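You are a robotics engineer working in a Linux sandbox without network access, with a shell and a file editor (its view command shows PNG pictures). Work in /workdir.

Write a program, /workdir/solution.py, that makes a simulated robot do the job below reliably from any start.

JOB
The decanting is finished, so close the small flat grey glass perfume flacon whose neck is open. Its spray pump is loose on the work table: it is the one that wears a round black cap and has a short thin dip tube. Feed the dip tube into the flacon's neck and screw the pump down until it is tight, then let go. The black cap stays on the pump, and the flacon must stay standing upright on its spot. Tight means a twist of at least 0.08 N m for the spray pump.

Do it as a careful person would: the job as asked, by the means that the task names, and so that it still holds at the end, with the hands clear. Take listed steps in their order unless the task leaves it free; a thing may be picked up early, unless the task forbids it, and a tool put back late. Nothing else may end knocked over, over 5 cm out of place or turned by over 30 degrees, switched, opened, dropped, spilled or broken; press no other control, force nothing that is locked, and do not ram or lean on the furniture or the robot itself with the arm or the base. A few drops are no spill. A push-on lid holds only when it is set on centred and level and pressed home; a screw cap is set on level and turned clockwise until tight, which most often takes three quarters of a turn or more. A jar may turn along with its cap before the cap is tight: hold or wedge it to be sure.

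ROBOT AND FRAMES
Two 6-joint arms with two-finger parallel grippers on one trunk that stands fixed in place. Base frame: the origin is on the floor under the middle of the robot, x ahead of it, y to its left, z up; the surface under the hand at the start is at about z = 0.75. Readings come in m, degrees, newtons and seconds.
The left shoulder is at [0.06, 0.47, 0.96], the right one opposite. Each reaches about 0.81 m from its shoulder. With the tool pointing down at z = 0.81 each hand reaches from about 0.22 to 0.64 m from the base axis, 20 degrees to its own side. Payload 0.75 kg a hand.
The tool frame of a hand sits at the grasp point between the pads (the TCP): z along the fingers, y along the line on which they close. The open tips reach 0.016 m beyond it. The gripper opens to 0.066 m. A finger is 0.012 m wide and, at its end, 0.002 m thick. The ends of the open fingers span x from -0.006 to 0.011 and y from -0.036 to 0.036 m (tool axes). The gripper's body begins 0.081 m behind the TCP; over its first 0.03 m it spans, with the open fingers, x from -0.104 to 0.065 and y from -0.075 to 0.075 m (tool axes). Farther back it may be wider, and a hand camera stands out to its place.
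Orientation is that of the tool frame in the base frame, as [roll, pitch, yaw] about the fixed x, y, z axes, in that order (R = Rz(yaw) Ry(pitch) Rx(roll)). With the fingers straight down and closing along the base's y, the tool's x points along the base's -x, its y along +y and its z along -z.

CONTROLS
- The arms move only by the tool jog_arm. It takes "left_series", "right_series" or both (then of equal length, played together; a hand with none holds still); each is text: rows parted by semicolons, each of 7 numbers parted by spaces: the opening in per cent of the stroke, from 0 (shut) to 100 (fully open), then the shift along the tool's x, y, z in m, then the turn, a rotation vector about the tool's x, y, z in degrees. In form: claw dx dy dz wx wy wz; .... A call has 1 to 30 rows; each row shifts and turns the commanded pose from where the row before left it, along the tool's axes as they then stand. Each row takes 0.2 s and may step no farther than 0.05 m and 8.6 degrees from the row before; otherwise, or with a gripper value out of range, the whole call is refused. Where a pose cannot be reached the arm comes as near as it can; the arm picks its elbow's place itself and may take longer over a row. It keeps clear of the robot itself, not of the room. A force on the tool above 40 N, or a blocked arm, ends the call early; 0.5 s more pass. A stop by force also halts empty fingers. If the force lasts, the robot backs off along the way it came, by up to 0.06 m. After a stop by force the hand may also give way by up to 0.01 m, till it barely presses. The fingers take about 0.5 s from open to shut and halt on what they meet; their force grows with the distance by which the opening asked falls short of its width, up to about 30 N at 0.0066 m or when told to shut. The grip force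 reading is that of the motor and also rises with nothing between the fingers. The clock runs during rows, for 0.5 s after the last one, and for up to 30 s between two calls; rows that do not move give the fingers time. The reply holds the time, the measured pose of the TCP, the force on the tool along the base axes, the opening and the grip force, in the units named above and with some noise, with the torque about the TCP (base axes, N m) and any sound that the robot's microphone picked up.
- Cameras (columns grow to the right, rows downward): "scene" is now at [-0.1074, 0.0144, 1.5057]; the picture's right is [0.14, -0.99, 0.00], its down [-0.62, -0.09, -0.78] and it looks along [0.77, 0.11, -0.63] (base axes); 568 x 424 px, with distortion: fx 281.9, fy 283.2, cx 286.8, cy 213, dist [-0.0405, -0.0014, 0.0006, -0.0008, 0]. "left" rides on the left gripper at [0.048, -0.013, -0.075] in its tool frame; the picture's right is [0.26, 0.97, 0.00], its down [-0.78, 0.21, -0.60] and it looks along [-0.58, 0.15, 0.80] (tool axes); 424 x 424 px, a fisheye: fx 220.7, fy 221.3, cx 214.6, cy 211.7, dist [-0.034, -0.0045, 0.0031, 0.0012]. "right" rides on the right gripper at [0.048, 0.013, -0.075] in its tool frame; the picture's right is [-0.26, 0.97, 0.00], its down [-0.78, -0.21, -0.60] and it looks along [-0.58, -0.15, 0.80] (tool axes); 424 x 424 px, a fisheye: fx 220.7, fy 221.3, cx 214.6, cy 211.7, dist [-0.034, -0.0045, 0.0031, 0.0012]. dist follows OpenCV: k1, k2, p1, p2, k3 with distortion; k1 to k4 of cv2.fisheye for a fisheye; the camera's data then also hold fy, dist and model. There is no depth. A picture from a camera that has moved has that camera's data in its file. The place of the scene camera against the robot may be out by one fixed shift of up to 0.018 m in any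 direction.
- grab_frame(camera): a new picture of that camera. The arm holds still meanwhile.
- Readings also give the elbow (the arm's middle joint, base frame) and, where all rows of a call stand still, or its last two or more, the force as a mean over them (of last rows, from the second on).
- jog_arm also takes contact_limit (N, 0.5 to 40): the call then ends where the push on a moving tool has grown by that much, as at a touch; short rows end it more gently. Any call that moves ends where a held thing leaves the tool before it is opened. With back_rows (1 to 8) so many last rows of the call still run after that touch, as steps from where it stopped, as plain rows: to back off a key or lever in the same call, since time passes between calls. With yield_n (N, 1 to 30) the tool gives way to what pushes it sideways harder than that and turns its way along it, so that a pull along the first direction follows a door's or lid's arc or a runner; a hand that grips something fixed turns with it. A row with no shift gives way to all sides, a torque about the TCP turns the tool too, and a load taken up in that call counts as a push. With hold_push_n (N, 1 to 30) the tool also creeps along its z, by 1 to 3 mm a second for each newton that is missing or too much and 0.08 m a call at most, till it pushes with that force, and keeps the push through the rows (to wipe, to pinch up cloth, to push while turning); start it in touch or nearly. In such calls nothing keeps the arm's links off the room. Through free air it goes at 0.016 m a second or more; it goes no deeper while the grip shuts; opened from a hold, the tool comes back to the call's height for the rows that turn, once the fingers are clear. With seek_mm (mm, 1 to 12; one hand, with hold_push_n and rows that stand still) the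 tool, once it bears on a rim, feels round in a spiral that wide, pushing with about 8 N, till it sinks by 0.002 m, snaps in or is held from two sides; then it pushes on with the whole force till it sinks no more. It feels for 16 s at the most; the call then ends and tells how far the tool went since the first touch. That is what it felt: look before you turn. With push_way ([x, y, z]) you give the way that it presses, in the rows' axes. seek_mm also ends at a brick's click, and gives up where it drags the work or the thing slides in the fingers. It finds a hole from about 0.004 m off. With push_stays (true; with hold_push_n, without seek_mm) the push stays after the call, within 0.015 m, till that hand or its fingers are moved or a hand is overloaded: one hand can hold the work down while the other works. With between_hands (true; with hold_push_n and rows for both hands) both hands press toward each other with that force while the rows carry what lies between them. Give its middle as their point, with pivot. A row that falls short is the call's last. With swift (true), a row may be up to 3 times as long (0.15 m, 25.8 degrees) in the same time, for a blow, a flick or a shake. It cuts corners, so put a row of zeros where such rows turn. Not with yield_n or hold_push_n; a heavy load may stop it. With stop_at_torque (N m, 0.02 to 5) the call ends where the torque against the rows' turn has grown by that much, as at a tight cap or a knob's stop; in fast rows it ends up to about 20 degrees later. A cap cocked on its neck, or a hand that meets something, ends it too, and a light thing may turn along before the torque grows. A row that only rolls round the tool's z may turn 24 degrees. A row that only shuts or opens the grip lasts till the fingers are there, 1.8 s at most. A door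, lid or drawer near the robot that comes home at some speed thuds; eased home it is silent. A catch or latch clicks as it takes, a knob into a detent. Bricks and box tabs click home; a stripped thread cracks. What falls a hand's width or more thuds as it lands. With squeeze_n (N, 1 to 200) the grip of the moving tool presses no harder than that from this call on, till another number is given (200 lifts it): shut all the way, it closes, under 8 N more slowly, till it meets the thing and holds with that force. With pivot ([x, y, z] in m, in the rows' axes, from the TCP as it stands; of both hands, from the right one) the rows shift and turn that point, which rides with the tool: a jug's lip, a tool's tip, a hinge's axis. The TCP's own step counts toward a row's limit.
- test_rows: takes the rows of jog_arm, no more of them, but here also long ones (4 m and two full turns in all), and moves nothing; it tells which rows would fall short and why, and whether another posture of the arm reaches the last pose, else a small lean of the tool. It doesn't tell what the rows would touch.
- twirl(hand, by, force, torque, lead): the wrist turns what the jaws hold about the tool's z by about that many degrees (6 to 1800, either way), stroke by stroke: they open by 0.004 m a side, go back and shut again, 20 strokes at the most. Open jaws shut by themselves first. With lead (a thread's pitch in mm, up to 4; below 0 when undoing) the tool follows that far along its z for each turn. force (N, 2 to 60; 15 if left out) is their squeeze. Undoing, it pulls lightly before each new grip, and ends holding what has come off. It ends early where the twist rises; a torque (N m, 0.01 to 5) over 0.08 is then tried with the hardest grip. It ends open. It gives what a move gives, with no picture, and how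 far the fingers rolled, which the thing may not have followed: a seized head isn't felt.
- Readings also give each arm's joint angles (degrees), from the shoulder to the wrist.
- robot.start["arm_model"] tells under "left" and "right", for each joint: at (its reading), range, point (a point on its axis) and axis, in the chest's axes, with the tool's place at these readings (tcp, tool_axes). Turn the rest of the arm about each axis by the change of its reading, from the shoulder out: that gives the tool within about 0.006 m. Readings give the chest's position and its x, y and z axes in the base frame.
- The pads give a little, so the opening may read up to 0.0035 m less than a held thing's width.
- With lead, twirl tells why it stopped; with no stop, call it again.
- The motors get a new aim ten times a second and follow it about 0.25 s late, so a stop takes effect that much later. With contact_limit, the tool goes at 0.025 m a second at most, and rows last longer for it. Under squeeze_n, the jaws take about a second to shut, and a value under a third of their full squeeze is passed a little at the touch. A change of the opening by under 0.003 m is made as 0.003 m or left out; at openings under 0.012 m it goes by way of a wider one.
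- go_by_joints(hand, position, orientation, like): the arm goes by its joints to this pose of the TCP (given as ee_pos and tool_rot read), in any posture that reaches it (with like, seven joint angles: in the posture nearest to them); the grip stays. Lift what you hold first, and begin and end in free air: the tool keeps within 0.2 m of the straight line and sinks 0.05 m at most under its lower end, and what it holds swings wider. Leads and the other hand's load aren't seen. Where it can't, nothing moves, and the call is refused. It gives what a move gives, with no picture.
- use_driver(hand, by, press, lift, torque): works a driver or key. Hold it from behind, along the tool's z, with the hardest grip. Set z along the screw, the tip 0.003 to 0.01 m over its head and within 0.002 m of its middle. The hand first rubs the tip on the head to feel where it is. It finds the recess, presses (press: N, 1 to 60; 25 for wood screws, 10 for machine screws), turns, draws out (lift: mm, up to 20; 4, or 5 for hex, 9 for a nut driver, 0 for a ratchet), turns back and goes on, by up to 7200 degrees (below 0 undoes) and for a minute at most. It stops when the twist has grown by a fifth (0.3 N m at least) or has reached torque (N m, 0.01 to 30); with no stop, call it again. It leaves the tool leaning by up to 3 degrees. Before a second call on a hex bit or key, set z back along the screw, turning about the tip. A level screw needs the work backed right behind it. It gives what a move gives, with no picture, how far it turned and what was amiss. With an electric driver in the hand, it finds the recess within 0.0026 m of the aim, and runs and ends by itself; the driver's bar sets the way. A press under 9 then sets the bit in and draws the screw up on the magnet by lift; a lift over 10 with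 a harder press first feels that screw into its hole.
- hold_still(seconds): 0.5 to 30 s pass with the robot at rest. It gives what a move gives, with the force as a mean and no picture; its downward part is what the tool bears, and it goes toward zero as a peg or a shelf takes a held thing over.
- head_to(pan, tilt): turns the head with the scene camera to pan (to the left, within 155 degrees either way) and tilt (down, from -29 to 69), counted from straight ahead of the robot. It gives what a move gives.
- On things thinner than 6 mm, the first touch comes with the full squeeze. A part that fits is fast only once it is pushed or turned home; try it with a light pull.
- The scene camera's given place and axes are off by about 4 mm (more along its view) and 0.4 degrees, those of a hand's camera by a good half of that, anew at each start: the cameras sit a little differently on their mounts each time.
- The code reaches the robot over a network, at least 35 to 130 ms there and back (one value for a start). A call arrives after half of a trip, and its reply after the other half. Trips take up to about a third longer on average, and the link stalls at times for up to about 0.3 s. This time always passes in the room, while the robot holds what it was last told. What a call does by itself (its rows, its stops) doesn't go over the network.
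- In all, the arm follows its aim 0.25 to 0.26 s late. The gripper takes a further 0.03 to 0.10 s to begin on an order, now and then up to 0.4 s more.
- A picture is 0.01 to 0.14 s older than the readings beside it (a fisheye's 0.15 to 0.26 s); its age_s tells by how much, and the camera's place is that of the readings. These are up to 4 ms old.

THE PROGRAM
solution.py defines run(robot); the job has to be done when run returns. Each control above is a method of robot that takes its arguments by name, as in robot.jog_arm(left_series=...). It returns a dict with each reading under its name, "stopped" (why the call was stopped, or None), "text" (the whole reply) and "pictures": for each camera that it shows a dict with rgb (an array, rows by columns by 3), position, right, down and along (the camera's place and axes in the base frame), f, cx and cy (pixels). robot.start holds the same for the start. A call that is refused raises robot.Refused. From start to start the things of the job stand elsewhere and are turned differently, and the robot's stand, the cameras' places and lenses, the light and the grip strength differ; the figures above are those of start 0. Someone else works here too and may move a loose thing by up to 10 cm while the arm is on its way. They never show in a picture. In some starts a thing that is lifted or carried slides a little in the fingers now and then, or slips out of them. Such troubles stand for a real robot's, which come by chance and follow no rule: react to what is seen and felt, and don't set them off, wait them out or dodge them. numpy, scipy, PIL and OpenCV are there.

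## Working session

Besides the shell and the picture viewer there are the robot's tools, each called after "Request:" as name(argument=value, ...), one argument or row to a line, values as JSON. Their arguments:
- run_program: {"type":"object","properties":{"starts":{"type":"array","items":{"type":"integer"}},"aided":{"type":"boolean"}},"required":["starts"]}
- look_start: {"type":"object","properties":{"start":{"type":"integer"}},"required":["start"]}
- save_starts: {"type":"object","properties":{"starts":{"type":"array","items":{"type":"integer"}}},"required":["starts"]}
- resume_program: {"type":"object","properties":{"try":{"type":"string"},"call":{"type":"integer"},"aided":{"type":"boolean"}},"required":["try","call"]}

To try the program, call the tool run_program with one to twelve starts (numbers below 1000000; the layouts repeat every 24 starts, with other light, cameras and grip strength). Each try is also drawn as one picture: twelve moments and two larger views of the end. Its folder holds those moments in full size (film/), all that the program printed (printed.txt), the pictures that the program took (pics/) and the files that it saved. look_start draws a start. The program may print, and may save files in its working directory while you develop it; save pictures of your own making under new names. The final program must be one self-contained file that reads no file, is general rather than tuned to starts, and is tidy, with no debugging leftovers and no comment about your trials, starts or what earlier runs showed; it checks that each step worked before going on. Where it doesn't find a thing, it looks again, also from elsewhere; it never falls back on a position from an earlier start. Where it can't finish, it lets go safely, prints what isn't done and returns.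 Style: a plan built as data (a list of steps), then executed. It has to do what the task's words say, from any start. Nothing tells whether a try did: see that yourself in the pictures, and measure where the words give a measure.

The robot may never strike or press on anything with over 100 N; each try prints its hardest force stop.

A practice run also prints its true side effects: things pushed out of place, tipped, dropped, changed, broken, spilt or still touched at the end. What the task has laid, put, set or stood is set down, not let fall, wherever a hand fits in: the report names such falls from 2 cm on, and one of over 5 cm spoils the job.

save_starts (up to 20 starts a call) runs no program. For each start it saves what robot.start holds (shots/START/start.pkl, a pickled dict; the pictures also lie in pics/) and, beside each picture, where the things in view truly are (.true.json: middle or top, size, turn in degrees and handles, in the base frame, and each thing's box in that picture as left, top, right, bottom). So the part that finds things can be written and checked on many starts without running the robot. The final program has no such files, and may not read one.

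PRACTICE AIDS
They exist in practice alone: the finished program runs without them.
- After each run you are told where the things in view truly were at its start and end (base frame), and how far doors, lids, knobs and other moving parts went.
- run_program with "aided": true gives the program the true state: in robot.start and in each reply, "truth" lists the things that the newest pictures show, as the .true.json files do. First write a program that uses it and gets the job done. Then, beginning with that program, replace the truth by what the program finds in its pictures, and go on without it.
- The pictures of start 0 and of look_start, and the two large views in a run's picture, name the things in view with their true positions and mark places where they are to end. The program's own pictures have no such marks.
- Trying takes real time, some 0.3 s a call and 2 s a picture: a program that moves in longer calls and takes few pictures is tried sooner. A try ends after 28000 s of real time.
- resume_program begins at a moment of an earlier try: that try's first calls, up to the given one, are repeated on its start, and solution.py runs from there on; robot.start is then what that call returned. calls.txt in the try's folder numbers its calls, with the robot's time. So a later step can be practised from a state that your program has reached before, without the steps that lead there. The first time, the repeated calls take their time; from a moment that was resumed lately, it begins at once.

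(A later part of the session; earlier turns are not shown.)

```bash
cd /workdir && cat src/c_arm.py src/d_planning.py
```

```text
# ---------------------------------------------------------------- arms

FULL_OPENING = 0.066
REACH = 0.578                                           # farther out, joint friction reads as a large force
PLAY = np.array([0.16, 0.63, 0.4, 0.2, 0.2, 0.2])       # degrees by which friction holds each joint back
MOST_BIAS = np.array([0.3, 0.4, 0.7, 0.8, 0.8, 0.8])    # and by which its sag may differ from the usual
STIFFNESS = np.array([5.0, 5.4, 7.0, 1.0, 1.0, 1.0])    # N m per degree
SHOULDER = np.eye(6)[1]

Posture = namedtuple("Posture", "place axes elbow wrist")


class Linkage:
    """Kinematics of one arm, for many poses at once, with the wrist always bent the same way."""

    def __init__(self, start, side):
        model = start["arm_model"][side]
        shoulder, elbow, wrist = np.array(model["point"])[[1, 3, 5]]
        self.sign = -1 if side == "left" else 1
        self.shoulder = np.array(start["chest position"]) + shoulder
        self.upper, self.fore = length(elbow - shoulder), length(wrist - elbow)
        self.hand = length(np.array(model["tcp"]) - wrist)
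        ahead = (elbow - shoulder) @ heading(self.sign * model["at"][0])
        self.crank = np.degrees(np.arctan2(ahead, (elbow - shoulder)[2])) - model["at"][1]
        self.limits = np.delete(np.array(model["range"]), 2, 0) + [4, -4]
        self.limits[2, 0] = self.bend(REACH) + self.crank
        self.limits[4, 0] = 12

    def bend(self, distance):
        cosine = (distance ** 2 - self.upper ** 2 - self.fore ** 2) / (2 * self.upper * self.fore)
        return np.degrees(np.arccos(np.clip(cosine, -1, 1)))

    def posture(self, joints):
        q = np.moveaxis(np.asarray(joints), -1, 0)
        base = about("z", self.sign * q[0])
        elbow = self.shoulder + (base @ about("y", q[1] + self.crank))[..., 2] * self.upper
        fore = base @ about("y", q[1] + q[2])
        wrist = elbow + fore[..., 2] * self.fore
        axes = fore @ about("z", self.sign * q[3]) @ about("y", q[4]) @ about("z", self.sign * q[5])
        return Posture(wrist + axes[..., 2] * self.hand, axes, elbow, wrist)

    def joints(self, place, axes):
        wrist = place - axes[..., 2] * self.hand - self.shoulder
        bend = self.bend(length(wrist))
        lifted = np.arctan2(self.fore * np.sin(np.radians(bend)), self.upper + self.fore * np.cos(np.radians(bend)))
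        pitch = np.degrees(np.arctan2(length(wrist[..., :2]), wrist[..., 2]) - lifted)
        m = np.swapaxes(about("z", azimuth(wrist)) @ about("y", pitch + bend), -1, -2) @ axes
        return np.stack([self.sign * azimuth(wrist), pitch - self.crank, bend + self.crank,
                         self.sign * azimuth(m[..., 2]), np.degrees(np.arccos(np.clip(m[..., 2, 2], -1, 1))),
                         self.sign * np.degrees(np.arctan2(m[..., 2, 1], -m[..., 2, 0]))], -1)

    def slack(self, joints):
        """Degrees to the nearest limit; below zero where the posture is not to be used."""
        return np.minimum(joints - self.limits[:, 0], self.limits[:, 1] - joints).min(-1)

    def jacobian(self, joints):
        """Shift (m) and turn (degrees) of the tool for each degree of each joint."""
        now, moved = self.posture(joints), self.posture(joints + 0.01 * np.eye(6))
        return np.hstack([moved.place - now.place, turn_vector(moved.axes @ now.axes.T)]).T / 0.01

    def band(self, joints):
        """The middle and the half width of the commands that leave these joints standing.

        The shoulder sags and sticks the more, the farther out it carries the wrist."""
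        out = length((self.posture(joints).wrist - self.shoulder)[:2])
        return joints + SHOULDER * (0.72 - 2.8 * out), PLAY + SHOULDER * 1.1 * out

    def bearing(self, joints, force):
        """By how much the commands must lead for the tool to bear down with this force."""
        return -np.degrees(self.jacobian(joints)[2]) * force / STIFFNESS


class Link:
    """The robot and its latest readings."""

    def __init__(self, robot):
        self.robot, self.readings = robot, robot.start

    def call(self, control, **arguments):
        try:
            reply = getattr(self.robot, control)(**arguments)
        except self.robot.Refused as refusal:
            raise Setback(f"{control} was refused: {refusal}") from refusal
        self.readings = {**self.readings, **reply}
        return reply

    def picture(self, camera):
        return self.call("grab_frame", camera=camera)["pictures"][camera]


class Arm:
    """One arm, steered by its joints so that their play and sag can be allowed for."""

    def __init__(self, link, side):
        self.link, self.side = link, side
        self.linkage = Linkage(link.robot.start, side)
        self.camera = np.array([0.048, 0.013 * self.linkage.sign, -0.075])
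        self.opening = min(float(self.read("gripper_width")), FULL_OPENING)
        self.load = None            # the held pump, in the tool's frame
        self.aim = self.joints      # the joints as commanded
        self.bias = np.zeros(6)     # how far the friction's band has been found to be off
        self.mounting = mounting_error(View(link.robot.start["pictures"][side], self.hand))
        self.tilt = np.eye(3)       # how the true vertical leans in this arm's readings, over the flacon

    def read(self, name):
        return np.array(self.link.readings[f"{self.side}_{name}"], float)

    @property
    def place(self):
        return self.read("ee_pos")

    @property
    def axes(self):
        return Rotation.from_euler("xyz", self.read("tool_rot"), degrees=True).as_matrix()

    @property
    def hand(self):
        return self.place, self.axes, float(self.read("gripper_width"))

    @property
    def joints(self):
        """The joint readings, refined by the finer reading of the tool's place."""
        joints = np.delete(self.read("joint angles"), 2)
        miss = self.place - self.linkage.posture(joints).place
        system = np.vstack([self.linkage.jacobian(joints)[:3] * 1000, np.eye(6)])
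        return joints + np.linalg.lstsq(system, np.r_[miss * 1000, np.zeros(6)], rcond=None)[0]

    @property
    def strain(self):
        """Where each command lies within the friction's band: at -1 or 1 the joint is about to move."""
        middle, play = self.linkage.band(self.joints)
        return (self.aim - middle - self.bias) / play

    def in_base(self, sight):
        return Sight(self.place + self.axes @ sight.place, self.axes @ sight.axes, sight.score)

    def in_tool(self, sight):
        return Sight((sight.place - self.place) @ self.axes, self.axes.T @ sight.axes, sight.score)

    def view(self):
        picture = self.link.picture(self.side)
        return View(picture, self.hand, self.axes @ self.mounting)

    def rows(self, aims, pace):
        """Rows that lead the command through these joint values, at a share of the greatest pace."""
        joints = [self.aim]
        for aim in aims:
            fine = self.linkage.posture(np.linspace(joints[-1], aim, 9))
            shift = length(np.diff(fine.place, axis=0)).max() * 8
            twist = length(turn_vector(fine.axes[1:] @ fine.axes[:-1].transpose(0, 2, 1))).max() * 8
            count = max(shift / 0.045, twist / 8.2, np.abs(aim - joints[-1]).max() / 10) / pace
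            joints.extend(np.linspace(joints[-1], aim, max(1, int(np.ceil(count))) + 1)[1:])
        places, axes, _, _ = self.linkage.posture(np.array(joints))
        return [[*((places[i + 1] - places[i]) @ axes[i]), *turn_vector(axes[i].T @ axes[i + 1])]
                for i in range(len(joints) - 1)]

    def command(self, aims, pace=1.0, rest=1, **options):
        """Send the command through these joint values; returns why it was stopped, or None."""
        claw = 100 * self.opening / FULL_OPENING
        rows = [" ".join(f"{v:.6f}" for v in (claw, *row)) for row in self.rows(aims, pace) + [[0] * 6] * rest]
        stopped = None
        while rows and not stopped:
            series = {f"{self.side}_series": ";".join(rows[:30])}
            stopped, rows = self.link.call("jog_arm", **series, **options)["stopped"], rows[30:]
        if len(aims):
            self.aim = np.array(aims[-1])
        if stopped or np.abs(self.aim - self.joints).max() > 12:
            self.aim = self.joints
        return stopped

    def lead(self, joints, strain, force=0.0):
        """The command that strains these joints so against their friction and bears down with a force."""
        middle, play = self.linkage.band(joints)
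        return middle + self.bias + strain * play + self.linkage.bearing(joints, force)

    def follow(self, path, pace=1.0):
        """Draw the joints along a path, taking up their play wherever they reverse."""
        last, strain, aims = self.joints, self.strain, []
        for joints in path:
            way, far = np.sign(joints - last), np.abs(joints - last)
            needed = np.where(far > 1, way, np.where(far > 0.03, way * np.maximum(way * strain, 0.85), strain))
            if np.abs(needed - strain).max() > 1 and far.max() > 0.6:
                aims.append(self.lead(last, needed))
            aims.append(self.lead(joints, needed))
            last, strain = joints, needed
        stopped = self.command(aims, pace)
        if stopped:
            raise Setback(f"the {self.side} arm was stopped: {stopped}")
        if length(self.linkage.posture(last).place - self.place) > 0.012:
            raise Setback(f"something holds the {self.side} arm back")
        self.bias = np.clip(self.bias + 0.35 * (far > 1) * np.clip(last - self.joints, -1, 1), -MOST_BIAS, MOST_BIAS)

    def bear_along(self, path, force, pace=1.0):
        """Follow a path while bearing down with about this force."""
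        path = np.array([self.joints, *path])
        speed = np.gradient(path, axis=0) if len(path) > 1 else np.zeros((1, 6))
        loaded, moving = np.sign(self.linkage.bearing(path[0], force)), np.clip(np.abs(speed) / 0.15 - 0.5, 0, 1)
        strains = moving * np.sign(speed) + (1 - moving) * loaded
        stopped = self.command([self.lead(*pair, force) for pair in zip(path, strains)], pace, swift=pace > 1)
        if stopped:
            raise Setback(f"the {self.side} arm was stopped: {stopped}")

    def relax(self):
        """Take the push off the tool without moving it."""
        self.command([self.lead(self.joints, np.clip(self.strain, -0.6, 0.6) * (1 - SHOULDER))])

    def line(self, place, axes):
        """The joints along a straight line from where the tool is."""
        twist = turn_vector(axes @ self.axes.T)
        count = int(np.ceil(max(1, length(place - self.place) / 0.025, length(twist) / 8)))
        share = np.arange(1, count + 1)[:, None] / count
        return self.linkage.joints(self.place + share * (place - self.place), turn(share * twist) @ self.axes)

    def reaches(self, path):
        jumps = np.abs(np.diff([self.joints, *path], axis=0)).max()
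        return self.linkage.slack(path).min() >= min(-9, self.linkage.slack(self.joints) - 1) and jumps < 60

    def rise(self, height):
        """Bring the tool up to this height: straight where the arm can, else by the shoulder alone."""
        for level in np.arange(height, self.place[2], -0.03)[::-1]:
            path = self.line(np.r_[self.place[:2], level], self.axes)
            lift = (level - self.place[2]) / self.linkage.jacobian(self.joints)[2, 1]
            self.follow(path if self.reaches(path) else [self.joints + lift * SHOULDER], 0.6)

    def move(self, place, axes=None, within=None, pace=0.6):
        """Move in a straight line, and then trim the pose until it is right to `within` metres."""
        axes = self.axes if axes is None else axes
        path = self.line(place, axes)
        if not self.reaches(path):
            raise Setback(f"the {self.side} arm cannot reach there")
        self.follow(path, pace)
        for _ in range(4 if within else 0):
            if length(place - self.place) < within and length(turn_vector(axes @ self.axes.T)) < 1.2:
                break
            self.trim(place, axes)

    def trim(self, place, axes):
        """A small step toward a pose that avoids reversing the stickiest joints."""
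        joints, strain = self.joints, self.strain
        weights = np.repeat([1 / 0.0003, 1 / 0.5], 3)
        system = np.vstack([self.linkage.jacobian(joints) * weights[:, None], 0.7 * np.eye(6)])
        wanted = np.r_[np.r_[place - self.place, turn_vector(axes @ self.axes.T)] * weights, np.zeros(6)]
        options = []
        for used in ([0, 1, 2, 3, 4, 5], [0, 2, 3, 4, 5], [0, 3, 4, 5]):
            change = np.zeros(6)
            change[used] = np.linalg.lstsq(system[:, used], wanted, rcond=None)[0]
            reversing = (change * strain < -0.02) @ [0, 4, 1, 0, 0, 0]
            options.append((((system @ change - wanted) ** 2).sum() + reversing, change))
        self.follow([joints + min(options, key=lambda option: option[0])[1]])

    def lower(self, most, step=0.002, line=None):
        """Go down in short steps, along the plumb line of a pose, until something bears the tool; returns whether it does."""
        start, stalls = self.place, 0
        through, axes = line or (start, self.axes)
        for _ in range(int(most / step) + 12):
            height = self.place[2]
            if stalls == 2 or start[2] - height > most - step / 2:
                break
            (self.trim if self.strain[1] > 0.7 else self.move)(np.r_[through[:2], height - step], axes)
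            stalls = stalls + 1 if height - self.place[2] < 0.4 * step and self.strain[1] > 1.25 else 0
        return start[2] - self.place[2] < most - step / 2

    def open(self, opening):
        if abs(opening - self.opening) > 0.001:
            self.opening, self.load = opening, None
            self.command([], rest=2)

    def shut(self, force):
        self.opening = 0.0
        if self.command([], squeeze_n=force):
            self.command([], squeeze_n=force)

    def holds_cap(self):
        return self.opening == 0 and abs(self.read("gripper_width") - 2 * CAP_RADIUS + 0.001) < 0.004


# ---------------------------------------------------------------- planning

DECK_EDGE, DECK_TOP = 0.22, 0.795       # the robot's own platform
CAP_TOP = TABLE + FLACON_HEIGHT + SEATED + CAP_HALF + 0.002
CLUTTER_TOP = 0.93                      # whatever is not bare wood may stand this high
MAT_BORDER, OVERHANG = 0.03, 0.02       # ahead it begins with a flat mat; at the sides rims may jut out
GLARE = 40                              # looking this way, the lamp's reflection hides the white tube
PAD = np.array([0.001, 0.0, 0.009])     # where the cap's middle lies between the fingers
PICK_OPENING = 0.036
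HOVER = 0.075                           # this far over a grip the hand clears the flacon
FEED_SLANT = 35                         # the lean of the grip that can stand the pump upright

# Balls that cover a finger (outward from the pad, along z, radius) and the rest of a hand (x, y, z, radius).
FINGER_BALLS = np.array([[0.002, 0.010, 0.006], [0.005, -0.002, 0.008], [0.007, -0.017, 0.011],
                         [0.011, -0.036, 0.016], [0.015, -0.060, 0.022]])
HAND_BALLS = np.array([[0, y, -0.097, 0.024] for y in (-0.055, -0.02, 0.02, 0.055)] + [
    [0.048, 0, -0.090, 0.022], [-0.05, 0, -0.115, 0.025], [-0.083, 0, -0.105, 0.028],
    [0, 0, -0.14, 0.04], [0, 0, -0.2, 0.045]])
TIP_CORNERS = np.array(list(product((-0.006, 0.011), (-0.02, 0.02), (0.016,))))
FINGERTIPS = 4                          # so many of the balls come first and may reach the table


def balls(arm, joints, opening, load=None):
    """Centres and radii of balls that cover an arm, the wider the less sure their place is."""
    place, axes, elbow, wrist = arm.linkage.posture(joints)
    half = max(opening / 2, CAP_RADIUS)
    hand = np.vstack([[[0.002, side * (half + y), z, r] for y, z, r in FINGER_BALLS for side in (1, -1)],
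                      HAND_BALLS])
    if load:
        hand = np.vstack([hand, [*load.place, CAP_HALF], [*(load.place + TUBE_END * load.axes[:, 2]), 0.002]])
    centres = place[..., None, :] + hand[:, :3] @ np.swapaxes(axes, -1, -2)
    forearm = wrist[..., None, :] + np.linspace(0.25, 1, 4)[:, None] * (elbow - wrist)[..., None, :]
    radii = hand[:, 3] + np.minimum(0.05 * length(hand[:, :3]), 0.008)
    return np.concatenate([centres, forearm], -2), np.r_[radii, [0.05] * 4]


def gap_between(first, second):
    """The least gap between two sets of balls."""
    distances = length(first[0][..., :, None, :] - second[0][..., None, :, :])
    return (distances - first[1][:, None] - second[1]).min((-1, -2))


def shortfall(value, wanted, scale):
    return (np.maximum(wanted - value, 0) / scale) ** 2


class Table:
    """What stands in the arms' way: the clutter round the bare wood, the robot's deck and the flacon."""

    def __init__(self, view):
        self.flacon = None
        self.chart(view)

    def chart(self, view):
        grid = table_map((0.4, 0.0), (0.45, 0.6), TABLE)
        wood = cv2.morphologyEx(np.uint8(view.wood(view.project(grid)) > 0.2), cv2.MORPH_OPEN, disc(0.008))
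        bare = cv2.morphologyEx(wood, cv2.MORPH_CLOSE, np.ones_like(disc(0.045))) | (grid[..., 0] < DECK_EDGE + 0.04)
        inside, outside = (cv2.distanceTransform(np.uint8(m), cv2.DIST_L2, 5) for m in (bare, 1 - bare))
        self.corner, self.free = grid[0, 0, :2], (inside - outside) * MAP_STEP

    def room(self, points):
        """The level distance to the nearest clutter."""
        cells = np.clip((points[..., :2] - self.corner) / MAP_STEP, 0, np.array(self.free.shape) - 1).astype(int)
        return self.free[cells[..., 0], cells[..., 1]]

    def from_flacon(self, points):
        half = np.array([FLACON_HALF_WIDTH, FLACON_HALF_DEPTH])
        local = (points - self.flacon.place) @ about("z", azimuth(self.flacon.axes[:, 0]))
        aside = np.maximum(np.abs(local[..., :2]) - half, 0)
        return np.hypot(length(aside), np.maximum(points[..., 2] - TABLE - FLACON_HEIGHT + 0.006, 0))

    def gap_to_cap(self, cover):
        """The least gap between a set of balls and a pump that may stand on the flacon's neck."""
        spot = self.flacon.place[:2] if self.flacon else (-1, 0)
        return gap_between(cover, (np.array([[*spot, CAP_TOP - CAP_HALF]]), np.array([0.018])))

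    def gap(self, cover, flacon=True):
        """The least gap between a set of balls and anything that stands here."""
        centres, radii = cover
        x, z = centres[..., 0], centres[..., 2]
        room = self.room(centres) + np.interp(np.abs(centres[..., 1]), (0.2, 0.25), (MAT_BORDER, -OVERHANG))
        gaps = [np.where(np.arange(len(radii)) < FINGERTIPS, 1.0, z - TABLE),
                np.hypot(np.maximum(x - DECK_EDGE, 0), np.maximum(z - DECK_TOP, 0)),
                np.hypot(np.maximum(room, 0), np.maximum(z - CLUTTER_TOP, 0))]
        if flacon and self.flacon:
            gaps.append(self.from_flacon(centres))
        return (np.min(gaps, 0) - radii).min(-1)

    def cost(self, arm, places, axes, opening, rise=0.0, flacon=True):
        """How awkward tool poses are, together with the poses `rise` above them; infinite where they cannot be."""
        total = 0
        for height in {0.0, rise / 2, rise}:
            joints = arm.linkage.joints(places + height * UP, axes)
            slack, gap = arm.linkage.slack(joints), self.gap(balls(arm, joints, opening), flacon)
            here = (shortfall(slack, 12, 8) + shortfall(joints[..., 4], 28, 12)
                    + shortfall(gap, 0.02, 0.008) + shortfall(gap, 0.007, 0.002))
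            total = np.maximum(total, np.where((slack > 0) & (gap > -0.003), here, np.inf))
        return total


def lowest_tip(axes):
    """How far the lowest fingertip lies over the tool's origin."""
    return (TIP_CORNERS @ axes[..., 2, :, None])[..., 0].min(-1)


def grip_pose(cap, tube, slant, spin, roll=0.0):
    """Tool poses that take a lying pump by its cap, slanted toward the tube and rolled about it."""
    axes = about("z", tube) @ about("x", roll) @ leaning(0.0, slant, spin)
    places = cap - axes @ PAD
    lowest = lowest_tip(axes) - axes[..., 2, :] @ PAD + CAP_RADIUS
    return places + axes[..., 2] * (np.maximum(0.0015 - lowest, 0) / axes[..., 2, 2])[..., None], axes


def feed_pose(mouth, toward, height):
    """Tool poses that hold the pump upright with the cap's middle this far over the mouth."""
    axes = leaning(toward, 90.0 - FEED_SLANT)
    return mouth + height * UP - axes @ PAD, axes


def screw_place(cap, axes):
    """Where the tool grips the upright cap, high enough to keep the fingertips off the flacon."""
    return cap + 0.003 * UP - axes @ PAD


class Hole:
    """The odds of where a hole truly lies, as offsets from the place at which it was seen."""

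    def __init__(self, clearance):
        self.clearance = clearance
        self.spots = offsets(0.003 + clearance, 0.4 * clearance) @ np.eye(3)[:2]
        self.odds = 1 / (1 + (length(self.spots) / 0.0018) ** 2) ** 2

    def fits(self, offset):
        return np.exp(-(length((self.spots - offset)[..., :2]) / self.clearance) ** 2)

    def likeliest(self):
        return self.spots[np.argmax(self.fits(self.spots[:, None]) @ self.odds)]

    def missed(self, offset):
        self.odds *= 1 - 0.9 * self.fits(offset)


class Stroke:
    """A clockwise turn of a tool about the upright cap, corrected by how the hand's camera sees the cap along it."""

    def __init__(self, arm, first, span):
        self.arm, self.first, self.span = arm, first, span
        self.caps, self.leans = {}, {}  # what was seen at each share of the stroke
        self.drift = np.zeros(3)        # how far the flacon has been dragged from its spot
        self.pull = np.zeros(3)

    def axes(self, share):
        return self.arm.tilt @ about("z", -self.span * np.asarray(share)) @ self.first

    def learn(self, share, eye, cap):
        """Take in one of three sightings of the cap; only its lean across the line of sight is trusted."""
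        across = unit(np.cross(UP, cap.place - eye))
        self.drift = self.drift + (cap.place - self.caps.get(share, cap.place)) * LEVEL / 3
        self.caps[share], self.leans[share] = cap.place, (across[:2], across @ cap.axes[:, 2])
        sides, leans = map(np.array, zip(*self.leans.values()))
        lean = np.linalg.solve(sides.T @ sides + 0.05 * np.eye(2), sides.T @ leans)
        self.arm.tilt = turn(np.degrees(np.cross(UP, np.r_[lean, 1.0])))

    def shift(self, way):
        self.caps = {share: place + way for share, place in self.caps.items()}
        self.drift = self.drift + way * LEVEL

    def renew(self, cap):
        """Begin at the cap's new place, and from now on pull against the way that it was dragged."""
        dragged = cap - self.caps[0.0]
        self.shift(dragged)
        self.pull = np.clip(self.pull - 0.9 * dragged, -0.007, 0.007) * LEVEL

    def pose(self, share):
        curve = np.polyfit(list(self.caps), list(self.caps.values()), 2)
        axes = self.axes(share)
        return screw_place(np.power.outer(share, [2, 1, 0]) @ curve, axes), axes

    def path(self, angle):
        """The joints along so many degrees of the stroke, beginning where the tool is."""
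        shares = np.linspace(0, angle / self.span, 1 + round(angle / 14))
        places, axes = self.pose(shares)
        joints = self.arm.linkage.joints(places + np.outer(shares, self.pull), axes)
        return joints[1:] - joints[0] + self.arm.joints


def viewpoints(arm, target):
    """Tool poses that have the target in the part of the hand's picture beyond the fingers, and the lines of sight."""
    toward, lean, spin, distance = choices(range(0, 360, 15), range(0, 81, 10), (0, 180), (0.13, 0.16, 0.2, 0.25))
    axes = leaning(toward, lean, spin)
    sight = unit([0.033, 0, 0.016] - arm.camera) * distance[:, None]
    return target - apply(axes, arm.camera + sight), axes, apply(axes, sight)


def elevation(sight):
    return np.degrees(np.arcsin(-unit(sight)[..., 2]))


def dazzle(sight):
    """How much a line of sight runs into the glare on the table."""
    return shortfall(np.hypot(wrap(azimuth(sight) - GLARE), 0.7 * (elevation(sight) - 25)), 45, 10)


def cheapest(costs, what):
    if not np.isfinite(np.min(costs)):
        raise Setback(f"there is no room or reach to {what}")
    return np.unravel_index(np.argmin(costs), np.shape(costs))


def route(table, arm, other, goal):
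    """Joint corners of the shortest way to a goal that stays high and clear of the table's things and the other arm."""
    def exits(joints):
        place, axes, _, _ = arm.linkage.posture(joints)
        options = [joints - [0, lift, 0, 0, 0, 0] for lift in (0, 5, 12, 22, 35)]
        options += list(arm.linkage.joints(place + np.outer([0.06, 0.12], 0.5 * UP - axes[:, 2]), axes))
        return [q for q in options if q is options[0] or (arm.linkage.slack(q) > -9 and np.abs(q - joints).max() < 50)]

    start, others = arm.joints, balls(other, other.joints, other.opening, other.load)
    ways = []
    for out, back in product(exits(start), exits(goal)):
        corners = np.array([start, out, back, goal])
        path = np.vstack([np.linspace(a, b, n) for a, b, n in zip(corners, corners[1:], (5, 30, 5))])
        cover = balls(arm, path, arm.opening, arm.load)
        lowest = (cover[0][..., 2] - cover[1]).min(-1) - CAP_TOP
        gaps = np.array([table.gap(cover), gap_between(cover, others), lowest, table.gap_to_cap(cover)])
        wanted = np.minimum(np.minimum(gaps[:, :1], gaps[:, -1:]) - 0.002, 0.025)
        lack = np.maximum(wanted - gaps, 0).max()
        unease = shortfall(gaps[3, 5:-5], 0.07, 0.004).mean() + shortfall(lowest[5:-5], 0.02, 0.006).mean()
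        ways.append((1e4 * lack + unease + np.abs(np.diff(corners, axis=0)).max(1).sum(), lack, corners[1:]))
    _, lack, corners = min(ways, key=lambda way: way[0])
    if lack > 0.015:
        raise Setback(f"the {arm.side} arm has no clear way")
    return corners
```

```bash
cd /workdir && sed -n 1,330p src/e_job.py
```

```text
# ---------------------------------------------------------------- the job

WORK_CENTRE, WORK_HALF = np.array([0.42, 0.0, TABLE]), (0.23, 0.32)
COMB = list(product((0.34, 0.49), (0.0, 0.17, -0.17)))
MIDWAY = np.array([0.33, 0.0, TABLE])   # both arms reach here
AROUND = np.arange(0, 360, 10)
FEED_GRIP = (FEED_SLANT, 180)
STAND_OFF = 0.05                        # from this far back the feeding hand sees the whole flacon
SCREW_OPENING = 0.046
DRIFT = 0.007                           # a flacon dragged farther than this is slid back
THREAD = 400                            # degrees that take the pump past the end of its thread
PUSH, MOST_PUSH = 9, 15                 # N; they keep the flacon from turning, yet do not prise the cap off the pump
SLOW, QUICK = 0.6, 3.0                  # the paces of the strokes
LAST_TWIST, PROOF = 56, 10              # degrees of the quick twist, and how many of them the flacon must follow

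# What has become of the pump.
LOST, AWKWARD, CARRIED, HANDY = "not found", "lying awkwardly", "being moved", "lying within reach"
HELD, SUNK, ON_NECK = "in the hand", "held on the neck", "loose on the neck"
THREADED, SLIPPING = "on the thread but not tight", "not turning with its cap"
TIGHT, DONE = "tight but unchecked", "done"

Grip = namedtuple("Grip", "cost arm angles")


class Job:
    def __init__(self, robot):
        self.link = Link(robot)
        self.arms = [Arm(self.link, side) for side in ("left", "right")]
        self.views = [View(robot.start["pictures"]["scene"])]
        self.table = Table(self.views[0])
        self.surveys = 0
        self.state = LOST
        self.pump = None                # where it lies
        self.arm = None                 # the arm that works it
        self.blind = []                 # the tool's axes wherever a hovering hand could not make out the pump
        self.feeds = []                 # the azimuths from which feeding has been tried
        self.feeds_in_grip = 0          # and how often since the pump was last picked up
        self.watched = None             # the flacon and the held pump as the other hand's camera sees them
        self.stroke = None
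        self.push = PUSH
        self.turned = 0.0               # degrees by which the pump has been screwed down

    def other(self, arm):
        return self.arms[arm is self.arms[0]]

    @property
    def mouth(self):
        return np.r_[self.table.flacon.place[:2], TABLE + FLACON_HEIGHT]

    @property
    def cap(self):
        """The cap on the neck, where the last picture put it."""
        place, axes, score = self.table.flacon
        return Sight(place + SEATED * axes[:, 2], axes, score)

    @property
    def yaw(self):
        return azimuth(self.table.flacon.axes[:, 0])

    # ---- moving about

    def travel(self, arm, place, axes):
        goal = arm.linkage.joints(place, axes)
        if arm.linkage.slack(goal) < -9:
            raise Setback(f"the {arm.side} arm cannot reach there")
        arm.follow(route(self.table, arm, self.other(arm), goal), pace=0.7 if arm.load else 1.0)

    def park(self, arm):
        toward = 25 * arm.linkage.sign
        place = arm.linkage.shoulder + 0.25 * heading(toward) + 0.07 * UP
        if length(place - arm.place) > 0.03:
            self.travel(arm, place, leaning(toward, 0))

    def park_both(self):
        for arm in sorted(self.arms, key=lambda arm: -arm.place[2]):
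            self.park(arm)

    def backdrop_cost(self, target, sights):
        """How poorly a thing would stand out from what lies behind it along these lines of sight."""
        behind = target + sights * ((target[2] - TABLE) / np.maximum(-sights[..., 2:], 0.01))
        return dazzle(sights) + np.minimum(shortfall(self.table.room(behind), 0.03, 0.025), 3)

    def look_at(self, target, distance, slope):
        """A picture of a target, taken by an empty hand from about this distance and elevation."""
        options = []
        for arm in self.arms:
            places, axes, sights = viewpoints(arm, target)
            costs = (self.table.cost(arm, places, axes, FULL_OPENING) + self.backdrop_cost(target, sights)
                     + ((length(sights) - distance) / 0.03) ** 2 + ((elevation(sights) - slope) / 12) ** 2
                     + shortfall(places[:, 2], TABLE + 0.11, 0.005)
                     + np.abs(arm.linkage.joints(places, axes) - arm.joints).max(1) / 100)
            best = np.argmin(costs)
            options.append((np.inf if arm.load else costs[best], arm, places[best], axes[best]))
        _, arm, place, axes = options[cheapest([option[0] for option in options], "look at the table")[0]]
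        self.park(self.other(arm))
        arm.open(FULL_OPENING)
        self.travel(arm, place, axes)
        return arm.view()

    # ---- finding the things

    def find_flacon(self):
        self.park_both()
        self.link.call("head_to", pan=(0, 10, -10)[self.surveys % 3], tilt=52)
        self.surveys += 1
        self.views = [View(self.link.picture("scene"))]
        self.table.chart(self.views[0])
        self.table.flacon = self.locate(search_any_flacon if self.feeds else search_flacon, FLACON_SURE, "the flacon")

    def inspect_neck(self):
        """Once feeding has been tried, the pump may stand on the neck or have fallen off it."""
        if not (self.feeds and self.capped(self.look_at(self.mouth, 0.16, 55), 0.03)):
            self.state = LOST
        elif self.state == LOST:
            self.state = ON_NECK

    def find_pump(self):
        if self.feeds and self.capped(self.views[-1], 0.01):
            self.state = ON_NECK
        else:
            self.pump = self.locate(search_pump, PUMP_SURE, "the pump")
            self.judge_lie()

    def locate(self, search, sure, name):
        """Follow the head camera's leads, and then comb the table, until a hand's picture shows the thing."""
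        def best_in(view):
            below = np.r_[view.eye[:2], TABLE]
            return ranked(sight for sight in search(view, below, 1.2 * (view.eye[2] - TABLE))
                          if elevation(sight.place - view.eye) > 38 and self.table.room(sight.place) > -0.015)[0]

        leads = [lead.place for lead in search(self.views[0], WORK_CENTRE, WORK_HALF)[:3]
                 if lead.score > 0.15 and self.table.room(lead.place) > -0.015]
        best = ranked(map(best_in, self.views[1:]))[0]
        for lead in leads + COMB:
            if best.score > sure:
                break
            self.views.append(self.look_at(np.r_[lead[:2], TABLE + 0.02], 0.2, 70))
            best = best_in(self.views[-1])
        if best.score <= sure:
            raise Setback(f"{name} is not to be seen on the table")
        return best

    def sight_pump(self, view):
        """Find the lying pump in a close picture, near where it was or farther off."""
        for half in (0.05, 0.14):
            self.pump = ranked([search_pump(view, self.pump.place, half)[0], self.pump._replace(score=PUMP_SURE)])[0]
            if self.pump.score > PUMP_SURE:
                return self.follow_pump(view, 0.003)
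        raise Setback("the pump is not where it was seen")

    def follow_pump(self, view, doubt, table=TABLE):
        self.pump = view.at_height(refine(pump_score, view, self.pump, doubt, 0, spin=3, depth=0.005), table + CAP_RADIUS)
        if self.pump.score < PUMP_SEEN:
            raise Setback("the pump is no longer under the hand")

    def sight_flacon(self, view):
        """The flacon in a close picture, near where it was."""
        sight = seek(body_score, view, Sight(self.mouth, about("z", self.yaw), 0), 0.03, SPINS[1:-1])
        sight = refine(open_score, view, sight, 0.002, 1.5, spin=2, depth=0.003, pitch=1)
        if sight.score < FLACON_SEEN:
            raise Setback("the flacon is not where it was seen")
        return sight

    def capped(self, view, reach, tilt=np.eye(3), lean=3):
        """Whether a close picture shows the cap standing on the flacon; if so, the flacon's place is renewed."""
        flacon = seek_closed(view, self.table.flacon, reach, tilt, lean)
        self.table.flacon = flacon or self.table.flacon
        return bool(flacon)

    # ---- picking up and laying down

    def lying(self):
        """The lying pump's place and the azimuth of its tube."""
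        return self.pump.place, azimuth(self.pump.axes[:, 2])

    def grip_cost(self, arm, cap, tube, slant, spin, roll=0.0):
        """How awkward grips are, and how poor the view of the pump is from over them."""
        places, axes = grip_pose(cap, tube, slant, spin, roll)
        sights = cap - places - HOVER * UP - axes @ arm.camera
        return (self.table.cost(arm, places, axes, PICK_OPENING, HOVER) + (roll / 12) ** 2
                + dazzle(sights) + shortfall(elevation(sights), 62, 6)
                + sum(shortfall(length(length(axes - tried)), 0.9, 0.25) for tried in self.blind))

    def feed_costs(self, arm, towards):
        """How awkward it is to feed the tube with the fingers pointing to these azimuths."""
        near = feed_pose(self.mouth, towards, SEATED)
        far = feed_pose(self.mouth - STAND_OFF * heading(towards), towards, TUBE_END + 0.025)
        return (np.maximum(self.table.cost(arm, *near, 0, 0.07, flacon=False), self.table.cost(arm, *far, 0, flacon=False))
                + self.backdrop_cost(self.mouth, heading(towards) - 0.6 * UP))

    def plan_feed_grip(self):
        """The ways to take the pump as it lies so that it can be stood upright over the neck."""
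        return [Grip(self.grip_cost(arm, *self.lying(), *FEED_GRIP) + self.feed_costs(arm, AROUND).min(), arm, FEED_GRIP)
                for arm in self.arms]

    def staging_spots(self):
        """Places and azimuths at which the pump would lie well for the feeding grip, with their costs."""
        x, y, tubes = choices(np.arange(0.27, 0.48, 0.03), np.arange(-0.24, 0.25, 0.03), range(0, 360, 15))
        spots = np.column_stack([x, y, np.full_like(x, TABLE + CAP_RADIUS)])
        costs = np.min([np.maximum(*(self.grip_cost(arm, spots, tubes + off, *FEED_GRIP) for off in (-10, 10)))
                        + self.feed_costs(arm, AROUND).min() for arm in self.arms], 0)
        costs = np.minimum(costs, 25 + 100 * length(spots - MIDWAY))
        for point in (spots, spots + TUBE_END * heading(tubes), spots - 0.1 * heading(tubes)):
            costs += shortfall(self.table.from_flacon(point), 0.07, 0.02)
        costs += shortfall(self.table.room(spots), 0.07, 0.02) + length(spots - self.pump.place) / 0.3
        few = np.argsort(costs)[:600]
        return spots[few], tubes[few], costs[few]

    def plan_carry(self):
        """The ways to take the pump as it lies and lay it on a good staging spot."""
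        spots, tubes, costs = self.staging_spots()
        grips = choices(range(-50, 41, 5), (0, 180), range(-24, 25, 8))
        plans = []
        for arm in self.arms:
            picks = self.grip_cost(arm, *self.lying(), *grips) + (grips[0] / 30) ** 2
            for k in np.argsort(picks)[:12]:
                onward = (costs + self.grip_cost(arm, spots, tubes, *grips[:2, k])).min()
                plans.append(Grip(picks[k] + onward, arm, tuple(grips[:, k])))
        return plans

    def hover_over_pump(self, planner):
        """Hover over the pump and plan anew by what the hand sees, until the plan holds; gives its arm and grip.

        The arms disagree a little on where things are, so the one that is there is favoured more and more."""
        plan = min(planner(), key=lambda plan: plan.cost)
        for favour in (3, 6, 12, 24, 48):
            cost, arm, grip = plan
            cheapest([cost], "take the pump")
            self.park(self.other(arm))
            arm.open(FULL_OPENING)
            cap, tube = self.lying()
            place, axes = grip_pose(cap, tube, *grip)
            self.travel(arm, np.r_[place[:2], TABLE + 0.018 + HOVER], axes)
            view = arm.view()
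            self.blind.append(axes)
            self.sight_pump(view)
            self.blind.pop()
            flacon = search_flacon(view, self.pump.place, 0.12)[0]
            if flacon.score > FLACON_SURE:
                self.table.flacon = flacon
            plan = min(planner(), key=lambda plan: plan.cost - favour * (plan.arm is arm))
            near = length((self.pump.place - cap)[:2]) < 0.03 and abs(wrap(self.lying()[1] - tube)) < 20
            if near and self.grip_cost(arm, *self.lying(), *grip) < min(cost, plan.cost) + 3:
                return arm, grip
        raise Setback("the hand does not come to rest over the pump")

    def pick_up(self, planner, state):
        """Go down round the cap until the fingertips touch the table, grip it and lift it."""
        self.arm, grip = self.hover_over_pump(planner)
        arm = self.arm
        arm.open(PICK_OPENING)
        for height, within, doubt in ((0.06, 0.003, 0.004), (0.03, 0.002, 0.003), (0.014, 0.0015, 0.002)):
            place, axes = grip_pose(*self.lying(), *grip)
            arm.move(place + height * UP, axes, within)
            self.follow_pump(arm.view(), doubt)
        arm.lower(0.028, line=grip_pose(*self.lying(), *grip))
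        arm.relax()
        self.follow_pump(arm.view(), 0.002, arm.place[2] + lowest_tip(arm.axes))
        load = arm.in_tool(self.pump)
        arm.shut(30)
        if not arm.holds_cap():
            raise Setback("the fingers missed the cap")
        arm.load = Sight(load.place * [1, 0, 1], frame(load.axes[:, 2] * [1, 0, 1], np.array([0, 1.0, 0])), 0)
        self.state = state
        arm.move(arm.place + HOVER * UP)
        if self.see_load(arm.view()).score < PUMP_SEEN:
            raise Setback("the pump is not to be seen in the fingers")

    def see_load(self, view, shown=TUBE_END):
        """The pump in the fingers, as it sat there before unless it has plainly shifted or pivoted."""
        arm, score = self.arm, partial(pump_score, shown=shown)
        if not arm.holds_cap():
            raise Setback("the pump has slipped out of the fingers")
        before = arm.in_base(arm.load)
        pump = track(score, view, before, 0.0005)
        if shown == TUBE_END:
            pivoted = seek(score, view, before, 0.009, np.outer(range(-60, 61, 6), arm.axes[:, 1]))
            pump = pivoted if pivoted.score > pump.score + 0.15 else pump
        if pump.score > TUBE_SEEN:
            arm.load = arm.in_tool(pump)
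        return arm.in_base(arm.load)._replace(score=pump.score)

    def lay_down(self):
        """Set the held pump down where it will lie well for the feeding grip."""
        arm, (spots, tubes, costs) = self.arm, self.staging_spots()
        tube = arm.in_tool(self.see_load(arm.view())).axes[:, 2]
        grip = np.clip(np.degrees(np.arcsin(tube[2])), -50, 45), 180 * (tube[0] > 0)
        best = cheapest(costs + self.grip_cost(arm, spots, tubes, *grip), "lay the pump down")
        spot, axes = spots[best], grip_pose(spots[best], tubes[best], *grip)[1]
        self.park(self.other(arm))
        self.travel(arm, spot - axes @ arm.load.place + HOVER * UP, axes)
        self.see_load(arm.view())
        arm.move(spot - axes @ arm.load.place + 0.012 * UP, axes)
        if not arm.lower(0.035, 0.0025):
            raise Setback("the table does not take the pump")
        arm.relax()
        self.pump, self.state = arm.in_base(arm.load), LOST
        arm.open(2 * CAP_RADIUS + 0.006)
        arm.open(PICK_OPENING)
        arm.move(arm.place + HOVER * UP)
        self.sight_pump(arm.view())
        self.judge_lie()

    def judge_lie(self):
        self.state = HANDY if min(plan.cost for plan in self.plan_feed_grip()) < 8 else AWKWARD

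    def take_to_move(self):
        self.pick_up(self.plan_carry, CARRIED)

    def take_to_feed(self):
        self.feeds_in_grip = 0
        self.pick_up(self.plan_feed_grip, HELD)

    # ---- feeding the tube into the neck

    def plan_feed(self):
        """The azimuth to which the feeder's fingers point, and a pose from which the other hand looks across them."""
        arm, watcher, mouth = self.arm, self.other(self.arm), self.mouth
        places, axes, sights = viewpoints(watcher, mouth)
        views = (self.table.cost(watcher, places, axes, FULL_OPENING)
                 + sum(self.backdrop_cost(mouth + up * UP, sights + up * UP) for up in (0.01, 0.02, 0.03, 0.04))
                 + (length(sights) / 0.12) ** 2 + ((elevation(sights) - 38) / 9) ** 2)
        few = np.argsort(views)[:200]
        cover = balls(watcher, watcher.linkage.joints(places[few], axes[few]), FULL_OPENING)
        lines = mouth - sights[few, None] * np.linspace(0.3, 1, 8)[:, None], np.full(8, 0.012)
        costs = self.feed_costs(arm, AROUND)[:, None] + views[few]
        for row, toward in zip(costs, AROUND):
            row += ((1 - np.abs(np.sin(np.radians(azimuth(sights[few]) - toward)))) / 0.15) ** 2
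```

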